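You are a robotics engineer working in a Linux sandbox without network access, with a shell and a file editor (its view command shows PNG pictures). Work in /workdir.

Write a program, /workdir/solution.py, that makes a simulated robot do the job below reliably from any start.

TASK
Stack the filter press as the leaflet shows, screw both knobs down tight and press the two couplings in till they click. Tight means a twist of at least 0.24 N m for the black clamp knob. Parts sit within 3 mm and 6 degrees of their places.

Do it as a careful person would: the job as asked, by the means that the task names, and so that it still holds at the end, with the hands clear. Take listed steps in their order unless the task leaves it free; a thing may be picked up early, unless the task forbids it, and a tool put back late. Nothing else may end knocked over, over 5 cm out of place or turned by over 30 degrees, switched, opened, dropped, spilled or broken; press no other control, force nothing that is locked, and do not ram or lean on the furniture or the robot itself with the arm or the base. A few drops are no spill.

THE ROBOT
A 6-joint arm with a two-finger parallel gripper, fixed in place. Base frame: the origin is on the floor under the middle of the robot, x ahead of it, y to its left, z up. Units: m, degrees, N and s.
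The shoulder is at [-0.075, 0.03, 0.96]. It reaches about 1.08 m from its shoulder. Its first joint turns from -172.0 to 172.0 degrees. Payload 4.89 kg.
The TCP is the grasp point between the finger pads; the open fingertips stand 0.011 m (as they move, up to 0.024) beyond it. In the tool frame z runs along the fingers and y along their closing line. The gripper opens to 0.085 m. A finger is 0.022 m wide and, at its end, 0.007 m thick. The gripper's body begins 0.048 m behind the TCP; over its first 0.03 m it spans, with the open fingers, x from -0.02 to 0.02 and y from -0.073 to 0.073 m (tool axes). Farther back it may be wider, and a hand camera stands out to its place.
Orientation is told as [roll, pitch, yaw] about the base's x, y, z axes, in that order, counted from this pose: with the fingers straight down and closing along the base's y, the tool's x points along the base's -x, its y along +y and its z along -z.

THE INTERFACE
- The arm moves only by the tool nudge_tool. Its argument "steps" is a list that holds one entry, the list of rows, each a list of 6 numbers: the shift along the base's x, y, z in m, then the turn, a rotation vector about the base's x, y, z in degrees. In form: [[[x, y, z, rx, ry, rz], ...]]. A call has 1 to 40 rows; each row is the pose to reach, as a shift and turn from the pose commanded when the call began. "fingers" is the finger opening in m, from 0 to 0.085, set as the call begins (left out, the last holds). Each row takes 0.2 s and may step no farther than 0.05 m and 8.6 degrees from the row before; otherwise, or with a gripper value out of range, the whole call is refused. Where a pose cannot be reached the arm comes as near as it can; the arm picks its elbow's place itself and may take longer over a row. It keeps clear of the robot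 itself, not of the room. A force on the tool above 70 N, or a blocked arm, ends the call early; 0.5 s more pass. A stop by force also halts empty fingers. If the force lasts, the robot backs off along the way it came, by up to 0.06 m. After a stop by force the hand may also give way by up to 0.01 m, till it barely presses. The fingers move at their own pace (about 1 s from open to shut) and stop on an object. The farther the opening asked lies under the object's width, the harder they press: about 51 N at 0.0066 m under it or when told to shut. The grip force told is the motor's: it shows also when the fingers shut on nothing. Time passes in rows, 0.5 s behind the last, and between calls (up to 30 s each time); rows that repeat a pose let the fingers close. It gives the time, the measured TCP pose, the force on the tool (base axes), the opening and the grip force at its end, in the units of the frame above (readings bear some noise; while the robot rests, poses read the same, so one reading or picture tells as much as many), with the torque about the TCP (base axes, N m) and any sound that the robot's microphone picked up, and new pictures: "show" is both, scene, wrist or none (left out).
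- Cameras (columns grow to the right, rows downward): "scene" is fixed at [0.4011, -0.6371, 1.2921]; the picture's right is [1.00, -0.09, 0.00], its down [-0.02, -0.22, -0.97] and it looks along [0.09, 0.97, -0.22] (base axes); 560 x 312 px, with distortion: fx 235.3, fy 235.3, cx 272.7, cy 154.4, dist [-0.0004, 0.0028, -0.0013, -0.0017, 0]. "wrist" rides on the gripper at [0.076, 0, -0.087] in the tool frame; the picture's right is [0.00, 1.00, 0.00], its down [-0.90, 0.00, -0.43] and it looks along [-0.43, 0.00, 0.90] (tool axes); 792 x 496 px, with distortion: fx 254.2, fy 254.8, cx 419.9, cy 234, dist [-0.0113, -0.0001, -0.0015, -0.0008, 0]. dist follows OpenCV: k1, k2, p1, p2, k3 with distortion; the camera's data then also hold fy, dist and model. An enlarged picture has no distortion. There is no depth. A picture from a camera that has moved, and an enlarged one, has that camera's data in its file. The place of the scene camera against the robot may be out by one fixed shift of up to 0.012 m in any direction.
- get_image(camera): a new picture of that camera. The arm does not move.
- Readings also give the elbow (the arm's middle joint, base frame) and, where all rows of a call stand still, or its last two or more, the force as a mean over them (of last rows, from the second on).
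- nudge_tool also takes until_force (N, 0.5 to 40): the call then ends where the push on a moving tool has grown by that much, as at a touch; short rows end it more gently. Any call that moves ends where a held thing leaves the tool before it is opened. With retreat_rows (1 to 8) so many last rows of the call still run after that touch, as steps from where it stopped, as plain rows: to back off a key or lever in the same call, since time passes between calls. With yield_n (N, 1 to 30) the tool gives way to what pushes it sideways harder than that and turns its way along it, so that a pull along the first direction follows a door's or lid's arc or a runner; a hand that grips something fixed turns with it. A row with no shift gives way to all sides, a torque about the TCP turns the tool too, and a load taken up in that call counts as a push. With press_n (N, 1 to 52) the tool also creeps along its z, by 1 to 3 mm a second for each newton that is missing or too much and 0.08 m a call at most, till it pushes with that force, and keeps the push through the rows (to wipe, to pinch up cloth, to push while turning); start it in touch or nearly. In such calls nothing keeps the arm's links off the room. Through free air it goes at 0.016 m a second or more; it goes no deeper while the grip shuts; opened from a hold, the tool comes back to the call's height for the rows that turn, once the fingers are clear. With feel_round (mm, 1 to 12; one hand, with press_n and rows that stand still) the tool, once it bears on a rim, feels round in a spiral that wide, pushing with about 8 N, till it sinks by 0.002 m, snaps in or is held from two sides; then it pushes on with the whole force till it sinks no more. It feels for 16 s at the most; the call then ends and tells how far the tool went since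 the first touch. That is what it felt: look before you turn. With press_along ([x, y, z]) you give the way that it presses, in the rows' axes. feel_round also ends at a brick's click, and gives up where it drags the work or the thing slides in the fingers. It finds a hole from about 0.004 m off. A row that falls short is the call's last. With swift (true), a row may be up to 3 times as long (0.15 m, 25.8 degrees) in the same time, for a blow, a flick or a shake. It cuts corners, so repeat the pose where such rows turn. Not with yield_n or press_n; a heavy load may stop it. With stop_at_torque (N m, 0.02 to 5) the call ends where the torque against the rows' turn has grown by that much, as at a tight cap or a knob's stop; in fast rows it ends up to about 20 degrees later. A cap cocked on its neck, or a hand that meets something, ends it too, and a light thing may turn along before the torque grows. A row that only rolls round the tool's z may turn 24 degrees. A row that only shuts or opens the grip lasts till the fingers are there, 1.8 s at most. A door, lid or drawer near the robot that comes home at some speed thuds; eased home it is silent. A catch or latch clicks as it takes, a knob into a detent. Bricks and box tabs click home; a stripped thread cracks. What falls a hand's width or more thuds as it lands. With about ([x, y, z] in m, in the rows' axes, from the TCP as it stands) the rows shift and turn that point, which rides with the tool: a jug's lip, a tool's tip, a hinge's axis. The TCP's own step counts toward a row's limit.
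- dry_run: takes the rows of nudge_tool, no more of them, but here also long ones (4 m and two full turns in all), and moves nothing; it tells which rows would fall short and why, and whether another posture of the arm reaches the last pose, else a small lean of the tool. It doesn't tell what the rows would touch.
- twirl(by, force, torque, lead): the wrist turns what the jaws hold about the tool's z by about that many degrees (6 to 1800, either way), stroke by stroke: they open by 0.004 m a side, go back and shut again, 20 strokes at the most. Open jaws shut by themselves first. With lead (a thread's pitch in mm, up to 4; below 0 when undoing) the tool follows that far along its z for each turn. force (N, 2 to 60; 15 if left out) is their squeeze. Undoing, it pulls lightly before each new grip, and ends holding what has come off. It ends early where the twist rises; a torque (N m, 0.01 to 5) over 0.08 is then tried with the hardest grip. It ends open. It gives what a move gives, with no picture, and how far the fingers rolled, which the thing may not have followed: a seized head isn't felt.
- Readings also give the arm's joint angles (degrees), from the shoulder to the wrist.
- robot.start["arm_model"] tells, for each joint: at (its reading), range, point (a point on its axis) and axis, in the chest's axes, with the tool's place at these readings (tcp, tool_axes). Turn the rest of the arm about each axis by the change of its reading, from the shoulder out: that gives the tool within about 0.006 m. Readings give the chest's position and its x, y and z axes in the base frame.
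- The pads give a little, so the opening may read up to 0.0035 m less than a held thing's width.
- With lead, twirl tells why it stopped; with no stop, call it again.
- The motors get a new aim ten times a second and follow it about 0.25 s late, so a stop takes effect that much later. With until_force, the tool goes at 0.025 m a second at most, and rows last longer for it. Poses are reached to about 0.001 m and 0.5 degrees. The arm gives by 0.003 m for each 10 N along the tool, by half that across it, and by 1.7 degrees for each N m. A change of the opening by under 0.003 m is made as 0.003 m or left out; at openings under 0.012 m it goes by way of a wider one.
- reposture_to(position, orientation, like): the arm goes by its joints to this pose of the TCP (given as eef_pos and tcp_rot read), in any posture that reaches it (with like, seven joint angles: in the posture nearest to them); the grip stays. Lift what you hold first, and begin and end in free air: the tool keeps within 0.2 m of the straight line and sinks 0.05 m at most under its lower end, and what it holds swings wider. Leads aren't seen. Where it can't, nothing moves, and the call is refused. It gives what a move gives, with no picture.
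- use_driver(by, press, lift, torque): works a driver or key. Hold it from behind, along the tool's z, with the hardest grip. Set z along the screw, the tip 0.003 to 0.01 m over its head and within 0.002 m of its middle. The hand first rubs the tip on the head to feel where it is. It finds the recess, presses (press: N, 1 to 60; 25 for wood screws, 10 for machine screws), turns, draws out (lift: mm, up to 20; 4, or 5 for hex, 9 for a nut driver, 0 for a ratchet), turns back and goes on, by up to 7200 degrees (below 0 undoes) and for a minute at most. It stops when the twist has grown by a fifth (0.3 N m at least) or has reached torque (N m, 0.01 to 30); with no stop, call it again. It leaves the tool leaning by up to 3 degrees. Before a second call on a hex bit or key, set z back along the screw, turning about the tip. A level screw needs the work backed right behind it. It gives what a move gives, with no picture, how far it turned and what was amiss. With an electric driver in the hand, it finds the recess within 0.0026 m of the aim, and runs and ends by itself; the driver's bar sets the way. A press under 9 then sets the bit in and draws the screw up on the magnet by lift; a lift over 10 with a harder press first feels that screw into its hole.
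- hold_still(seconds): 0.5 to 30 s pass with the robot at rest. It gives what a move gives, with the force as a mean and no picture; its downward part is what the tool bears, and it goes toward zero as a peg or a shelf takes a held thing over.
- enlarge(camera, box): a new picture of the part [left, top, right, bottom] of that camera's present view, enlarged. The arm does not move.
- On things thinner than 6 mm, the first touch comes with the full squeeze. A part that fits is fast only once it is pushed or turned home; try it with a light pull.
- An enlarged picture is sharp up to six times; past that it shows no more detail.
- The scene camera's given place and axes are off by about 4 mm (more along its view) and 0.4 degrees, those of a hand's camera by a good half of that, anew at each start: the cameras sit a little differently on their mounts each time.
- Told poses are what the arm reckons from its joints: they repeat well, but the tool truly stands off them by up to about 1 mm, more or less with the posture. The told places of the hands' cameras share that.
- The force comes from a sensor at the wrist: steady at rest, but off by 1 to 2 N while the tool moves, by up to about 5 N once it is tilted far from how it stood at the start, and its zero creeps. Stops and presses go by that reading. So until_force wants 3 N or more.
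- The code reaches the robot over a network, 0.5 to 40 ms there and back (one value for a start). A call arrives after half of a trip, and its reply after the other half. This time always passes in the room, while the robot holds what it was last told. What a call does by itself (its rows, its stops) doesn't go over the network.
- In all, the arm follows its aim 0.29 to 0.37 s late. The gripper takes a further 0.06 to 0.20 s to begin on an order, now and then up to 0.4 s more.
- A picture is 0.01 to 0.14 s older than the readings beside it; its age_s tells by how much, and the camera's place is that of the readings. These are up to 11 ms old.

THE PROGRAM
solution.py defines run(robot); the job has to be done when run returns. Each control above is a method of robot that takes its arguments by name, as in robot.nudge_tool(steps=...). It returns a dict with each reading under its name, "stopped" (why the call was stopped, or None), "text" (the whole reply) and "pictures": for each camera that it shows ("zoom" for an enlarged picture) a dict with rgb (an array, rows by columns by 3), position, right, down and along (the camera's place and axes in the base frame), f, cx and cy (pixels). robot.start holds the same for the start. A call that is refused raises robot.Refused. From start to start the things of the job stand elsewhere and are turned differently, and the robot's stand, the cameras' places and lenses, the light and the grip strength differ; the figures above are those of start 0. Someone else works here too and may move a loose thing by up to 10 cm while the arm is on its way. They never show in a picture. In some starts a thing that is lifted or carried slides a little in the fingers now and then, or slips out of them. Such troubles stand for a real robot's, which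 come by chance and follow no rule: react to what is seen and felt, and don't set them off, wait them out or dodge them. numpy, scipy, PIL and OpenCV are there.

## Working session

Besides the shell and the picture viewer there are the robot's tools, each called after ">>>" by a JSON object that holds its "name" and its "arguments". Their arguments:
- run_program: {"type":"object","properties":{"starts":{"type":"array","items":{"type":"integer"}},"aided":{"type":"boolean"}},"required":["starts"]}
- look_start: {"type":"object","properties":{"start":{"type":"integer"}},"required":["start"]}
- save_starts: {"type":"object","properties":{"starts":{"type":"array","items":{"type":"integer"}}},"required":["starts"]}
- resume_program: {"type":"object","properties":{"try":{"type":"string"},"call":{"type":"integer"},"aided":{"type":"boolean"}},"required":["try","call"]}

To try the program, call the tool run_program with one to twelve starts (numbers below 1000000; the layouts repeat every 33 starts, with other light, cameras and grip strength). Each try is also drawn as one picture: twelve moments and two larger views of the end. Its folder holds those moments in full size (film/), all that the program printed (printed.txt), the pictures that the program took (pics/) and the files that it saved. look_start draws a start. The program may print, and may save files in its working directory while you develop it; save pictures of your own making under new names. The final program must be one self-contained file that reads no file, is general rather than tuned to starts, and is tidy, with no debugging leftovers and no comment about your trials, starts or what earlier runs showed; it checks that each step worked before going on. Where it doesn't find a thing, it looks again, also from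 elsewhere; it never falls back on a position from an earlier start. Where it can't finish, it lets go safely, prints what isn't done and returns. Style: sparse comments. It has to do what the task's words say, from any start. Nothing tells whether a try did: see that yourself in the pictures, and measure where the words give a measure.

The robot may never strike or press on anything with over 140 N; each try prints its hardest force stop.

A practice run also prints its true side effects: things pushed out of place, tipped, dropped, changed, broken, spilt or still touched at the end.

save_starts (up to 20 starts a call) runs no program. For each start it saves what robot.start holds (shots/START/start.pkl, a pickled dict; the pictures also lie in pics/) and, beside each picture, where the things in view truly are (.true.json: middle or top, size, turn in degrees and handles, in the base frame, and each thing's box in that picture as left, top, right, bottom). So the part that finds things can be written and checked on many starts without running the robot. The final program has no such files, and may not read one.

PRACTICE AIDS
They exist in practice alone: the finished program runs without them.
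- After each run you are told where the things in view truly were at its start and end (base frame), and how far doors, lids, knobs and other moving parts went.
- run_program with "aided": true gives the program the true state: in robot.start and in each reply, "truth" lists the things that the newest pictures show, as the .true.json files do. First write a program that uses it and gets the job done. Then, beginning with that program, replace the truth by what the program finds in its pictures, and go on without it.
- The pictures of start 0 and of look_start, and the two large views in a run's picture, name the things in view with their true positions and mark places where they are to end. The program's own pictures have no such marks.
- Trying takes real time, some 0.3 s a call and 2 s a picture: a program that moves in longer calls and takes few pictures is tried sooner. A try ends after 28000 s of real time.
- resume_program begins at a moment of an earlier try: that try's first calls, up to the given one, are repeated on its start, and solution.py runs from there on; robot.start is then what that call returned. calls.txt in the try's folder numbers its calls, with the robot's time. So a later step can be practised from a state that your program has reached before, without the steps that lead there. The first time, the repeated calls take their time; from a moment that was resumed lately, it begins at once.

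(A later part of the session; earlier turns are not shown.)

View /workdir/tmp/m.png

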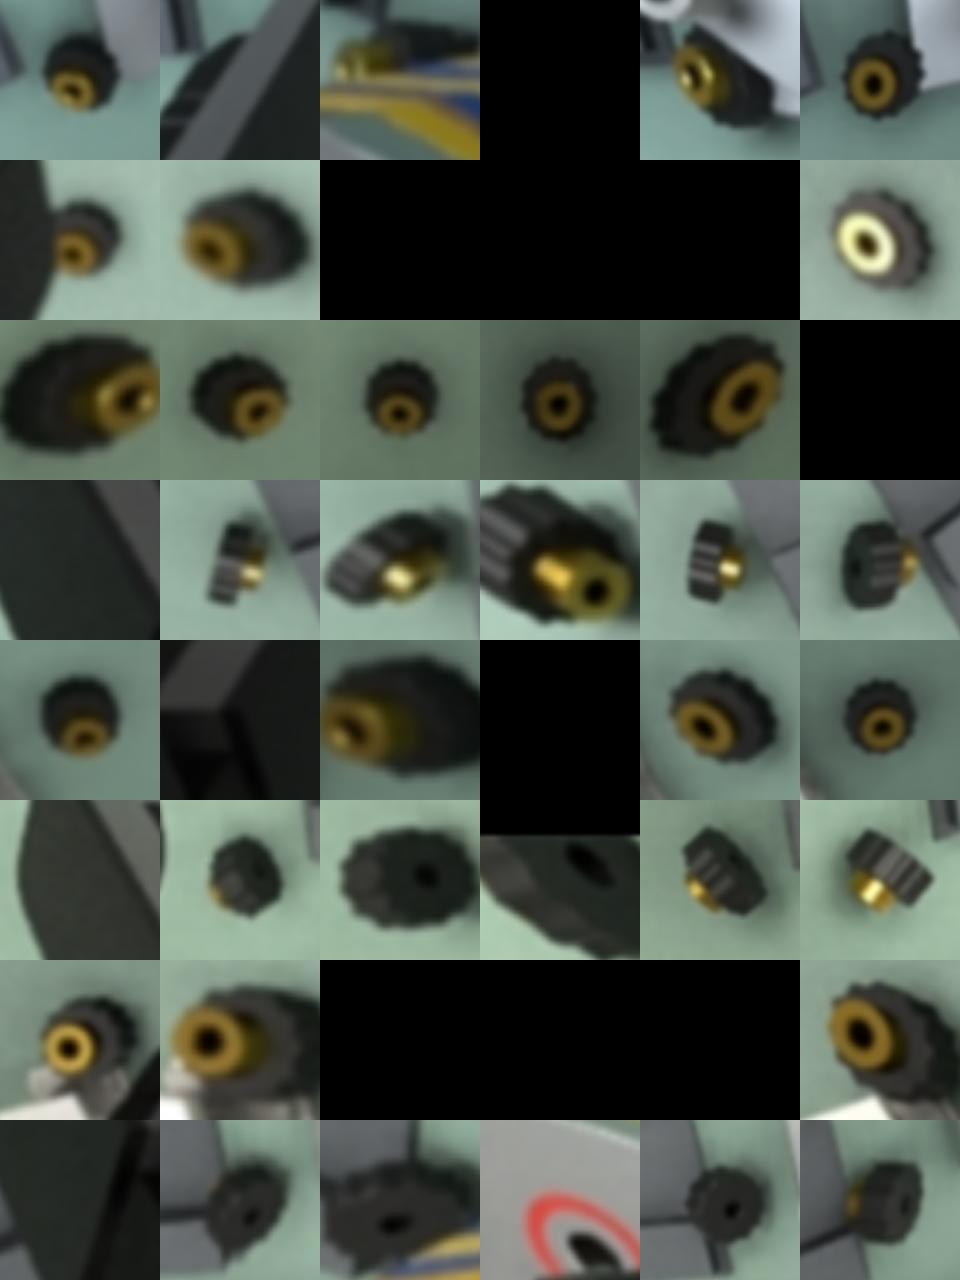

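```bash
cd /workdir; cat build.sh; wc -l src/*.py; cat src/a_geometry.py src/b_parts.py
```

```text
#!/bin/bash
# build.sh [extra file appended for practice]
cd /workdir; cat src/*.py $1 > solution.py; python3 -c "import ast;ast.parse(open('solution.py').read())"
  129 src/a_geometry.py
  168 src/b_parts.py
  283 src/c_vision.py
  183 src/d_arm.py
  254 src/e_plan.py
  524 src/f_job.py
 1541 total
"""Assembles the filter press: the stack, two sleeves, two knobs and two couplings."""
from copy import copy
from dataclasses import dataclass
from functools import lru_cache
from itertools import islice, product
from operator import attrgetter

import cv2
import numpy as np
from scipy import ndimage
from scipy.spatial.transform import Rotation

MM = 1e-3
DEG = np.pi / 180
UP = np.array([0.0, 0.0, 1.0])
inv, norm = np.linalg.inv, np.linalg.norm


class Trouble(Exception):
    """A step went wrong; it may be tried again."""


# ---------------------------------------------------------------- geometry

def heading(angle):
    return np.array([np.cos(angle), np.sin(angle), 0.0])


def bearing(vector):
    return np.arctan2(vector[1], vector[0])


def wrap(angle, period=2 * np.pi):
    return (angle + period / 2) % period - period / 2


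def frame(origin=(0, 0, 0), turn=(0, 0, 0)):
    pose = np.eye(4)
    pose[:3, :3] = cv2.Rodrigues(np.array(turn, float))[0]
    pose[:3, 3] = origin
    return pose


def turn_between(a, b):
    return Rotation.from_matrix(b[:3, :3] @ a[:3, :3].T).as_rotvec()


def nudged(pose, shift=(0, 0, 0), turn=(0, 0, 0)):
    """The pose shifted and turned about its own origin, in base axes."""
    return frame(pose[:3, 3] + shift, turn) @ frame(-pose[:3, 3]) @ pose


def apply(pose, points):
    return np.asarray(points) @ pose[:3, :3].T + pose[:3, 3]


def tool_pose(position, azimuth, lean=0.0):
    """The camera stands out towards azimuth; the fingers lean that way from straight down."""
    return frame(position, azimuth * UP) @ frame(turn=(0, -lean, 0)) @ np.diag([1.0, -1, -1, 1])


def circle(radius, x=0, y=0, corners=32):
    angle = np.arange(corners) * 2 * np.pi / corners
    return np.c_[x + radius * np.cos(angle), y + radius * np.sin(angle)]


def rectangle(x0, x1, y0, y1):
    return np.array([[x0, y0], [x1, y0], [x1, y1], [x0, y1]], float)


def hull(outline):
    return outline[cv2.convexHull(np.float32(outline), returnPoints=False)[:, 0]]


def trace(outline, height, step):
    """Evenly spaced points and tangents along a closed outline."""
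    sides = np.roll(outline, -1, 0) - outline
    lengths = norm(sides, axis=1)
    ends = np.cumsum(lengths)
    count = max(12, int(ends[-1] / step))
    way = (np.arange(count) + 0.5) * ends[-1] / count
    side = np.searchsorted(ends, way)
    tangents = sides[side] / lengths[side, None]
    points = outline[side] + (way - ends[side] + lengths[side])[:, None] * tangents
    return np.c_[points, np.full(count, height)], np.c_[tangents, np.zeros(count)]


class Solid:
    """Prisms (outline, bottom, top) along z with flat marks (outline, height) on them, in mm."""

    def __init__(self, prisms, marks=(), step=2.0):
        self.step = step * MM
        self.prisms, self.faces = [], []
        for outline, bottom, top in prisms:
            corners = hull(outline) * MM
            sides = np.roll(corners, -1, 0) - corners
            normals = np.c_[sides[:, 1], -sides[:, 0]] / norm(sides, axis=1)[:, None]
            walls = np.c_[normals, np.zeros(len(sides)), -(normals * corners).sum(1)]
            self.prisms.append((corners, bottom * MM, top * MM))
            self.faces.append(np.r_[walls, [[0, 0, -1, bottom * MM], [0, 0, 1, -top * MM]]])
        rims = [(outline, z) for outline, *ends in prisms for z in ends] + list(marks)
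        self.rims = [trace(outline * MM, z * MM, self.step) for outline, z in rims]
        self.cloud = np.vstack([points for points, _ in self.rims])

    def hides(self, points, eye):
        hidden = np.zeros(len(points), bool)
        for faces in self.faces:
            a = points @ faces[:, :3].T + faces[:, 3] + 0.2 * MM
            b = faces[:, :3] @ eye + faces[:, 3] + 0.2 * MM
            crossing = a / np.where(a == b, 1e-12, a - b)
            enter = np.where(a > 0, np.where(b > 0, 2, crossing), 0).max(1)
            leave = np.where((a <= 0) & (b > 0), crossing, 1).min(1)
            hidden |= enter < leave
        return hidden

    def edges(self, eye):
        """Points and tangents of the edges that show from eye."""
        pieces = list(self.rims)
        for (corners, bottom, top), faces in zip(self.prisms, self.faces):
            facing = faces[:-2, :3] @ eye + faces[:-2, 3] > 0
            heights = np.arange(bottom + self.step / 2, top, self.step)
            upright = np.tile(UP, (len(heights), 1))
            for corner in corners[facing != np.roll(facing, 1)]:
                pieces.append((np.r_[corner, 0] + heights[:, None] * UP, upright))
        points, tangents = map(np.vstack, zip(*pieces))
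        shown = ~self.hides(points, eye)
        return points[shown], tangents[shown]


# ---------------------------------------------------------------- the parts

# Bounds on log red/green, log blue/green and log green, each less that of the bench top.
COLOURS = {
    'bench': ((-0.07, -0.07, -1.2), (0.07, 0.07, 0.6)),
    'blue': ((-2.0, 0.33, -2.0), (0.15, 2.0, 1.0)),
    'yellow': ((0.08, -4.0, -1.0), (0.6, -0.55, 1.0)),
    'brown': ((0.27, -0.52, -1.0), (0.62, -0.16, 0.6)),
    'red': ((0.55, -0.3, -3.0), (4.0, 0.5, 0.5)),
    'pink': ((0.26, -0.15, -3.0), (4.0, 0.4, 1.0)),
    'green': ((-3.0, -1.5, -2.0), (-0.14, -0.14, 0.6)),
    'white': ((0.05, -0.02, -0.2), (0.25, 0.22, 2.0)),
    'steel': ((0.05, -0.02, -0.7), (0.25, 0.22, 2.0)),
    'black': ((0.06, -0.03, -4.0), (0.26, 0.22, -0.25)),
}
ROD_Y, ROD_TOP, PLATEN_TOP, SOCKET_X, SOCKET_TOP, STEM, WINDOW = 45, 154, 36, -60, 32, 12, 22
PLATE = hull(np.r_[rectangle(-20, 20, -28, 28), circle(11, ROD_Y), circle(11, -ROD_Y)])
STAR = circle(1, corners=24) * np.tile([[18.0], [15.6]], (12, 1))


@dataclass(eq=False)
class Kind:
    name: str
    form: str
    solid: Solid
    probes: list     # (colour, points) that tell it from its look-alikes
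    rests: list      # ways to lie on the bench: pose, height of its outline, range of its turn
    height: float = 0.0
    width: float = 0.0
    match: float = 0.55    # the share of its edges that has to show

    @property
    def tilt(self):
        """How far its axis is from upright when it lies as it should."""
        return np.arccos(self.rests[0][0][2, 2])


def spots(outline, z):
    return np.c_[outline, np.full(len(outline), z)] * MM


def lying(radius, length):
    pose = frame((-length / 2 * MM, 0, radius * MM), (0, 90 * DEG, 0))
    return [(frame(turn=yaw * UP) @ pose, radius * MM, 180 * DEG) for yaw in (0, np.pi)]


def plate(name, colour, height, middle=None, rings=()):
    holes = [circle(4.8, ROD_Y), circle(4.8, -ROD_Y)] + [circle(r) for r in rings]
    solid = Solid([(PLATE, 0, height)], [(hole, height) for hole in holes], 2.5)
    face = np.r_[circle(4, 31, corners=6), circle(4, -31, corners=6)]
    probes = [(colour, spots(face, height))]
    if middle:
        probes.append((middle, spots(circle(10.5, corners=8), height)))
    rests = [(frame(), height * MM, 180 * DEG)]
    return Kind(name, 'plate', solid, probes, rests, height * MM, 56 * MM)


def coupling(name, colour):
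    barbs = [(circle(5), z) for z in (34, 38, 42)]
    solid = Solid([(circle(4.5), 0.3, STEM), (circle(8), STEM + 0.2, 29.5), (circle(4.2), 29.5, 46)],
                  barbs + [(circle(2.7), 46)], 1.2)
    probes = [(colour, spots(circle(6.5, corners=8), 24)), (colour, spots(circle(3.4, corners=6), 40))]
    return Kind(name, 'coupling', solid, probes, lying(8, 42), 46 * MM, 16 * MM, 0.48)


def press_part(prisms, marks=()):
    foot = [(rectangle(-74.5, 50, -84, 84), 0, 12), (circle(10.5, SOCKET_X), 12, SOCKET_TOP)]
    solid = Solid(foot + prisms, [(circle(5.6, SOCKET_X), SOCKET_TOP), *marks], 3.0)
    probes = [('steel', spots(np.r_[circle(12, -40, 60, 6), circle(12, -40, -60, 6)], 12))]
    return Kind('press', 'press', solid, probes, [(frame(), 12 * MM, 180 * DEG)], width=120 * MM)


BLUE = plate('blue plate', 'blue', 10)
YELLOW = plate('yellow frame', 'yellow', 10, rings=[WINDOW])
WHITE_PAD = plate('white pad', 'white', 4, 'white')
BLACK_PAD = plate('black pad', 'black', 4, 'black')
BROWN_PAD = plate('brown pad', 'brown', 4, 'brown')
HEAD = plate('head plate', 'steel', 14, 'pink', rings=[5, 9, 12])
SLEEVE = Kind('sleeve', 'sleeve', Solid([(circle(9), 0, 22)], [(circle(5.5), z) for z in (0, 22)], 1.2),
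              [('white', spots(circle(7, corners=8), 20.5))],
              [(frame(), 22 * MM, 1 * DEG)], 22 * MM, 18 * MM)
KNOB = Kind('knob', 'knob',
            Solid([(circle(10), 0, 8), (STAR, 8, 21)], [(circle(4.5), z) for z in (0, 21)], 1.5),
            [('black', spots(circle(10, corners=8), 18))],
            [(frame(), 21 * MM, 30 * DEG)], 21 * MM, 35 * MM)
GREEN = coupling('green coupling', 'green')
RED = coupling('red coupling', 'red')
BASE = press_part([])
PRESS = press_part([(PLATE[:, ::-1], 12, PLATEN_TOP), (circle(4, 0, ROD_Y), PLATEN_TOP, ROD_TOP),
                    (circle(4, 0, -ROD_Y), PLATEN_TOP, ROD_TOP)], [(circle(3.85), PLATEN_TOP)])
LEAFLET = Kind('leaflet', 'leaflet', Solid([(rectangle(0, 300, -210, 210), 0, 3)], step=10),
               [('steel', spots(rectangle(8, 110, -195, 195), 3))],
               [(frame((0, 0, 2 * MM), (0, -60 * DEG, 0)), 3 * MM, 120 * DEG)], width=420 * MM)

PADS = [WHITE_PAD, BLACK_PAD, BROWN_PAD]
STACK = [BLUE, WHITE_PAD, YELLOW, BLUE, BLACK_PAD, YELLOW, BLUE, BROWN_PAD, YELLOW, HEAD]
RECIPE = STACK + [SLEEVE, SLEEVE, KNOB, KNOB, GREEN, RED]


def seat_in_press(step):
    kind = RECIPE[step]
    level = PLATEN_TOP * MM + sum(part.height for part in STACK[:step])
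    if kind.form == 'plate':
        return frame(level * UP, 90 * DEG * UP)
    if kind is GREEN:
        return frame(np.array([SOCKET_X, 0, SOCKET_TOP - STEM]) * MM)
    if kind is RED:
        return frame((level - STEM * MM) * UP)
    return frame((0, (-1) ** step * ROD_Y * MM, level + SLEEVE.height * (kind is KNOB)))


@dataclass(eq=False)
class Thing:
    kind: Kind
    pose: np.ndarray
    quality: float = 0.0

    @property
    def cloud(self):
        return apply(self.pose, self.kind.solid.cloud)

    @property
    def middle(self):
        return apply(self.pose, self.kind.height / 2 * UP)

    @property
    def tilt(self):
        return np.arccos(np.clip(self.pose[2, 2], -1, 1))

    @property
    def askew(self):
        return abs(self.tilt - self.kind.tilt)

    def turned(self, turn):
        return self.carried(frame(self.middle, turn) @ frame(-self.middle))

    def tilted_to(self, tilt):
        return self.turned((tilt - self.tilt) * heading(bearing(self.pose[:3, 2]) + 90 * DEG))

    def settled(self, floor):
        """Laid squarely on a face or side, and on the floor, as far as it nearly lies so."""
        square = np.round(self.tilt / (90 * DEG)) * 90 * DEG
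        near = abs(self.tilt - square) < (4 if self.kind.form == 'plate' else 14) * DEG
        thing = self.tilted_to(square) if near else self
        lift = thing.cloud[:, 2].min() - floor
        return thing.carried(frame(-lift * UP)) if lift < 6 * MM else thing

    def carried(self, pose):
        return Thing(self.kind, pose @ self.pose, self.quality)

    def same_as(self, other, tolerance):
        if norm(self.middle - other.middle) > tolerance:
            return False
        gaps = norm(self.cloud[::8, None] - other.cloud, axis=2).min(1)
        return gaps.max() < tolerance + self.kind.solid.step / 2

    def overlaps(self, other):
        core = np.vstack([self.middle + share * (self.cloud - self.middle) for share in (0.2, 0.45, 0.65)])
        core = core[norm(core - self.middle, axis=1) > WINDOW * MM * (self.kind is YELLOW)]
        local = apply(inv(other.pose), core)
        return any((local @ faces[:, :3].T + faces[:, 3] < -0.7 * MM).all(1).any()
                   for faces in other.kind.solid.faces)

    def hides(self, points, eye):
        back = inv(self.pose)
        return self.kind.solid.hides(apply(back, points), apply(back, eye))
```

```bash
cd /workdir; cat src/c_vision.py
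```

```text
# ---------------------------------------------------------------- vision

def fingertip(opening):
    """How far the fingertips stand beyond the TCP."""
    return np.sqrt(0.0575 ** 2 - (opening / 2 - 0.0055) ** 2) - 0.033


class View:
    """A picture of the hand camera; mount is the camera's pose in tool axes."""

    def __init__(self, picture, tool, opening, mount):
        self.tool, self.opening, self.load = tool, opening, []
        self.focal = np.array([picture['f'], picture.get('fy', picture['f'])])
        self.centre = np.array([picture['cx'], picture['cy']]) - 0.5
        self.distortion = picture.get('dist', np.zeros(5))
        self.remount(mount)
        self.image = cv2.GaussianBlur(np.float32(picture['rgb']), (0, 0), 0.8)
        self.size = np.array(self.image.shape[1::-1])
        self.tone = self.bench_tone()

    def remount(self, mount):
        self.camera = self.tool @ mount
        self.eye = self.camera[:3, 3]

    def in_tool_axes(self):
        view = copy(self)
        view.tool, view.load = frame(), []
        view.remount(inv(self.tool) @ self.camera)
        return view

    @staticmethod
    def tones(rgb):
        red, green, blue = np.moveaxis(np.log(rgb + 4), -1, 0)
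        return np.stack([red - green, blue - green, green], -1)

    def bench_tone(self):
        """The bench top is the largest pale green area."""
        tones = self.tones(cv2.blur(self.image, (4, 4))[:self.size[1] * 6 // 10:4, ::4]).reshape(-1, 3)
        pale = tones[(np.abs(tones[:, :2] + 0.1) < 0.2).all(1) & (tones[:, 2] > 3.8)]
        if len(pale) < 100:
            return np.median(tones, 0)
        tone = np.median(pale[np.argsort(pale[:, 0] + pale[:, 1])[:len(pale) // 6]], 0)
        for _ in range(4):
            distance = norm(pale[:, :2] - tone[:2], axis=1)
            tone = np.median(pale[distance <= max(0.05, distance.min())], 0)
        return tone

    def project(self, points):
        local = (points - self.eye) @ self.camera[:3, :3]
        depth = np.maximum(local[..., 2], 0.01)
        x, y = np.clip(local[..., 0] / depth, -2, 2), np.clip(local[..., 1] / depth, -2, 2)
        k1, k2, p1, p2, k3 = self.distortion
        r2 = x * x + y * y
        k = 1 + r2 * (k1 + r2 * (k2 + r2 * k3))
        bent = [x * k + 2 * p1 * x * y + p2 * (r2 + 2 * x * x),
                y * k + 2 * p2 * x * y + p1 * (r2 + 2 * y * y)]
        return np.stack(bent, -1) * self.focal + self.centre

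    def sees(self, points, blockers=()):
        pixels = self.project(points)
        seen = ((pixels > 3) & (pixels < self.size - 4)).all(-1)
        seen &= (points - self.eye) @ self.camera[:3, 2] > 0.03
        back, tip = inv(self.tool), fingertip(self.opening)
        eye, local = apply(back, self.eye), apply(back, points)
        for x in (12 * MM, 0, -12 * MM):
            part = (eye[0] - x) / np.maximum(eye[0] - local[..., 0], 1e-6)
            y, z = (eye[i] + part * (local[..., i] - eye[i]) for i in (1, 2))
            beside = np.abs(y) - self.opening / 2
            finger = (beside > -1 * MM) & (beside < 16 * MM + 0.8 * (tip - z)) & (z < tip + 2 * MM)
            seen &= ~((part < 1) & (finger | (z < np.minimum(np.abs(y) / 2 - 44 * MM, -30 * MM))))
        for blocker in [*self.load, *blockers]:
            seen[seen] = ~blocker.hides(points[seen], self.eye)
        return seen

    def sample(self, pixels):
        count = pixels.size // 2
        grid = np.resize(np.float32(pixels), (count // 256 + 1, 256, 2))
        colours = cv2.remap(self.image, grid, None, cv2.INTER_LINEAR, None, cv2.BORDER_REPLICATE)
        return colours.reshape(-1, 3)[:count].reshape(*pixels.shape[:-1], 3)

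    def is_colour(self, colour, points, shaded=False):
        tones = self.tones(self.sample(self.project(points))) - self.tone
        low, high = COLOURS[colour]
        return ((tones > low) & (tones < high))[..., :2 if shaded else 3].all(-1)

    def edge_offsets(self, points, tangents, reach):
        """How far the nearest edge lies from each point, and the way in which that counts."""
        pixels = self.project(points)
        slopes = np.stack([self.project(points + axis) - pixels for axis in np.eye(3) * 1e-5], -1)
        along = np.einsum('nij,nj->ni', slopes, tangents)
        along /= norm(along, axis=1)[:, None] + 1e-12
        across = along[:, ::-1] * [1, -1]
        way = np.einsum('nij,ni->nj', slopes, across) / 1e-5
        scale = norm(way, axis=1) + 1e-9
        span = np.clip(reach * np.median(scale), 1.5, 30)
        steps = np.arange(-int(2 * span) - 3, int(2 * span) + 4) / 2
        line = pixels[:, None] + steps[:, None] * across[:, None]
        profile = sum(self.sample(line + k * along[:, None]) for k in (-1.2, 0, 1.2)) / 3
        slope = norm(profile[:, 2:] - profile[:, :-2], axis=2)
        before, here, after, steps = slope[:, :-2], slope[:, 1:-1], slope[:, 2:], steps[2:-2]
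        merit = np.sqrt(here) * np.exp(-(steps / span) ** 2)
        merit *= (here >= after) & (here > before) & (here > 4)
        best = np.arange(len(points)), merit.argmax(1)
        bend = np.minimum(before[best] - 2 * here[best] + after[best], -1e-6)
        offsets = steps[best[1]] + 0.25 * (before[best] - after[best]) / bend
        noise = np.hypot(0.15 * MM, 0.45 / scale)
        return np.where(merit[best] > 0, offsets / scale, 1.0), way / scale[:, None], noise


FLAT = np.array([20 * MM, 20 * MM, 0, 0, 0, 20 * DEG])
LEVEL = np.array([20 * MM, 20 * MM, 10 * MM, 0, 0, 20 * DEG])
FREE = np.array([8 * MM, 8 * MM, 8 * MM, 15 * DEG, 15 * DEG, 15 * DEG])
HELD = np.array([5 * MM, 1 * MM, 5 * MM, 1 * DEG, 8 * DEG, 1.5 * DEG])
QUALITY = attrgetter('quality')


def fit(thing, views, slack, reach=3 * MM, blockers=(), mount=None):
    """Moves the thing's edges onto those in the views; a given mount is adjusted with it."""
    pose, total = thing.pose, np.zeros(12)
    slack = np.r_[slack, np.repeat([6 * MM, 0.6 * DEG], 3) * (mount is not None)]
    free = slack > 0
    for reach in np.geomspace(reach, 0.8 * MM, 4 + 2 * int(reach > 5 * MM)):
        rows, offsets, noises = [], [], []
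        for view in views:
            points, tangents = thing.kind.solid.edges(apply(inv(pose), view.eye))
            points, tangents = apply(pose, points), tangents @ pose[:3, :3].T
            seen = view.sees(points, blockers)
            if seen.sum() < 0.25 * len(seen):
                continue
            points, axes = points[seen], view.camera[:3, :3]
            offset, way, noise = view.edge_offsets(points, tangents[seen], reach)
            rows.append(np.c_[way, np.cross(points - pose[:3, 3], way),
                              -way @ axes, -np.cross(points - view.eye, way) @ axes])
            offsets.append(offset)
            noises.append(noise)
        if not rows:
            return Thing(thing.kind, thing.pose)
        noise = np.concatenate(noises)
        rows, offset = np.vstack(rows)[:, free] / noise[:, None], np.concatenate(offsets) / noise
        prior, change = 9 / slack[free] ** 2, np.zeros(12)
        for i in range(7):
            width = np.maximum(1.5, reach * 0.7 ** i / noise)
            weighted = rows.T / (1 + ((offset - rows @ change[free]) / width) ** 2) ** 2
            change[free] = np.linalg.solve(weighted @ rows + np.diag(prior),
                                           weighted @ offset - prior * total[free])
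        total += change
        pose = nudged(pose, change[:3], change[3:6])
        if mount is not None:
            mount[:] = mount @ frame(change[6:9], change[9:])
            for view in views:
                view.remount(mount)
    return Thing(thing.kind, pose, np.mean(np.abs(offset - rows @ change[free]) < 1.8))


def coloured_right(thing, views, blockers=(), shaded=False):
    for colour, points in thing.kind.probes:
        points = apply(thing.pose, points)
        votes = np.concatenate([view.is_colour(colour, points, shaded)[view.sees(points, blockers)]
                                for view in views])
        if len(votes) < len(points) / 2 or votes.mean() < 0.55:
            return False
    return True


def level_grid(low, high, level, cell):
    x, y = np.meshgrid(np.arange(low[0], high[0], cell), np.arange(low[1], high[1], cell),
                       indexing='ij')
    return np.stack([x, y, np.full(x.shape, level)], -1)


def patches(view, kind, centre, half, level, blockers):
    """The areas near centre that have the kind's colour and are not too broad for it."""
    grid = level_grid(centre - half, centre + half, level, 3 * MM)
    mask = np.uint8(view.is_colour(kind.probes[0][0], grid))
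    broad = np.ones((int(2.2 * kind.width / (3 * MM)) | 1,) * 2)
    mask = cv2.morphologyEx(mask, cv2.MORPH_TOPHAT, broad, borderValue=0)
    mask = ndimage.binary_opening(mask, np.ones((2, 2)))
    mask &= norm(grid - view.eye, axis=-1) < 2.6 * (view.eye[2] - level)
    mask[mask] = view.sees(grid[mask], blockers)
    labels, _ = ndimage.label(mask, np.ones((3, 3)))
    areas = [grid[box][labels[box] == i + 1] for i, box in enumerate(ndimage.find_objects(labels))]
    return [area for area in areas if len(area) * (3 * MM) ** 2 > 0.1 * kind.width ** 2]


def edge_field(view, grid):
    """The direction of edges as a doubled angle, so that their sign does not count."""
    image = view.sample(view.project(grid))
    field = ((cv2.Sobel(image, -1, 0, 1) + 1j * cv2.Sobel(image, -1, 1, 0)) ** 2).sum(-1)
    field *= view.sees(grid) / (np.abs(field) + 60 ** 2)
    return cv2.GaussianBlur(np.float32(np.dstack([field.real, field.imag])), (0, 0), 0.8)


def search(view, kind, centre, half, floor, blockers=()):
    """Likely poses of a kind near centre: its outline is slid over the areas of its colour."""
    found = []
    for rest, level, span in kind.rests:
        points, tangents = kind.solid.edges(apply(inv(rest), 3 * UP))
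        points, tangents = apply(rest, points), tangents @ rest[:3, :3].T
        near = (np.abs(points[:, 2] - level - 4 * MM) < 5 * MM) & (np.abs(tangents[:, 2]) < 0.5)
        radius = norm(points[near, :2], axis=1).max()
        cell = np.clip(radius / 22, 1 * MM, 3.5 * MM)
        margin = int(radius / cell) + 2
        yaws = bearing(centre) + np.arange(-span / 2, span / 2, 2.4 * cell / radius)
        templates = np.zeros((len(yaws), 2 * margin + 1, 2 * margin + 1, 2), np.float32)
        for template, yaw in zip(templates, yaws):
            at = np.round(apply(frame(turn=yaw * UP), points[near])[:, :2] / cell).astype(int)
            twice = 2 * (bearing(tangents[near].T) + yaw)
            np.add.at(template, tuple(at.T + margin), -np.c_[np.cos(twice), np.sin(twice)] / len(at))
        for area in patches(view, kind, centre, half, floor + level, blockers):
            border = (margin + 6) * cell
            grid = level_grid(area.min(0) - border, area.max(0) + border, floor + level, cell)
            field = edge_field(view, grid)
            scores = [cv2.matchTemplate(field, template, cv2.TM_CCORR) for template in templates]
            best, turn = np.max(scores, 0), np.argmax(scores, 0)
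            peaks = (best == ndimage.maximum_filter(best, max(5, margin // 2))) & (best > 0.14)
            for i, j in np.argwhere(peaks):
                place = grid[i + margin, j + margin] - level * UP
                found.append(Thing(kind, frame(place, yaws[turn[i, j]] * UP) @ rest, best[i, j]))
    found.sort(key=QUALITY, reverse=True)
    return list(islice((thing for thing in found if coloured_right(thing, [view], blockers)), 6))


def recognise(kind, count, views, centre, half, floor, blockers=(), lifts=(0, 13 * MM)):
    """Up to count things of a kind near centre, on the floor or lifted off it."""
    guesses = [(guess, view.eye) for view in views
               for guess in search(view, kind, centre, half, floor + np.mean(lifts), blockers)]
    tried, found, slack = [], [], LEVEL if len(views) > 1 else FLAT
    for guess, eye in sorted(guesses, key=lambda pair: -pair[0].quality):
        ray = guess.middle - eye
        for lift in lifts:
            start = Thing(kind, nudged(guess.pose, ray / ray[2] * (lift - np.mean(lifts))))
            if any(start.same_as(other, 3 * MM) for other in tried):
                continue
            thing = fit(start, views, slack, 4 * MM + 2 * kind.solid.step, blockers)
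            tried += [start, thing]
            play = 4 * MM + kind.solid.step
            resting = -play < thing.cloud[:, 2].min() - floor < max(lifts) + play
            if thing.quality > kind.match and resting and coloured_right(thing, views, blockers):
                rivals = [old for old in found if norm((old.middle - thing.middle)[:2]) < 0.9 * kind.width]
                if all(old.quality < thing.quality for old in rivals):
                    found = [old for old in found if old not in rivals] + [thing]
        if sum(thing.quality > 0.82 for thing in found) >= count:
            break
    return sorted(found, key=QUALITY, reverse=True)[:count]


def tumble(guess, views, floor, known):
    """The best fit that is found by tilting a guess every way, or None."""
    kind = guess.kind
    tilts = (45, 90, 135, 175) if kind is KNOB else (90,) if kind is SLEEVE else (18, 36)
    turns = [0 * UP] + [tilt * DEG * heading(way * 45 * DEG) for tilt in tilts for way in range(8)]
    fits = sorted((fit(guess.turned(turn), views, FREE, 8 * MM, known) for turn in turns), key=QUALITY)
    fits = [fit(thing, views, FREE, 3 * MM, known) for thing in fits[-4:]]
    least = kind.match + (0.16 if kind is KNOB else 0.1)
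    return max((thing for thing in fits
                if thing.quality > least and thing.cloud[:, 2].min() > floor - 4 * MM
                and coloured_right(thing, views, known, shaded=True) and not any(map(thing.overlaps, known))),
               key=QUALITY, default=None)


def rummage(kind, views, centre, floor, known):
    """The best match for a part that lies tilted, overturned or on top of something, or None."""
    guesses, found = [], []
    for view, lift in product(views, np.arange(0, 0.17, 0.012)):
        half = 0.55 if lift < 0.03 else 0.14
        if kind in (SLEEVE, KNOB):
            areas = patches(view, kind, centre, half, floor + lift + kind.width / 2, known)
            guesses += [Thing(kind, frame(area.mean(0) - kind.height / 2 * UP), 1.0) for area in areas]
        else:
            guesses += search(view, kind, centre, half, floor + lift, known)
    guesses = [guess for guess in guesses if not any(guess.same_as(other, 12 * MM) for other in known)]
    middles = np.reshape([guess.middle for guess in guesses], (-1, 3))
    near = np.exp(-(norm(middles[:, None] - middles, axis=2) / (8 * MM)) ** 2)
    support = near @ [guess.quality for guess in guesses]
    for _ in range(min(12, len(guesses))):
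        best = support.argmax()
        support *= 1 - near[best] ** 0.2
        found += filter(None, [tumble(guesses[best], views, floor, known)])
        if found and found[-1].quality > 0.85:
            break
    return max(found, key=QUALITY, default=None)
```

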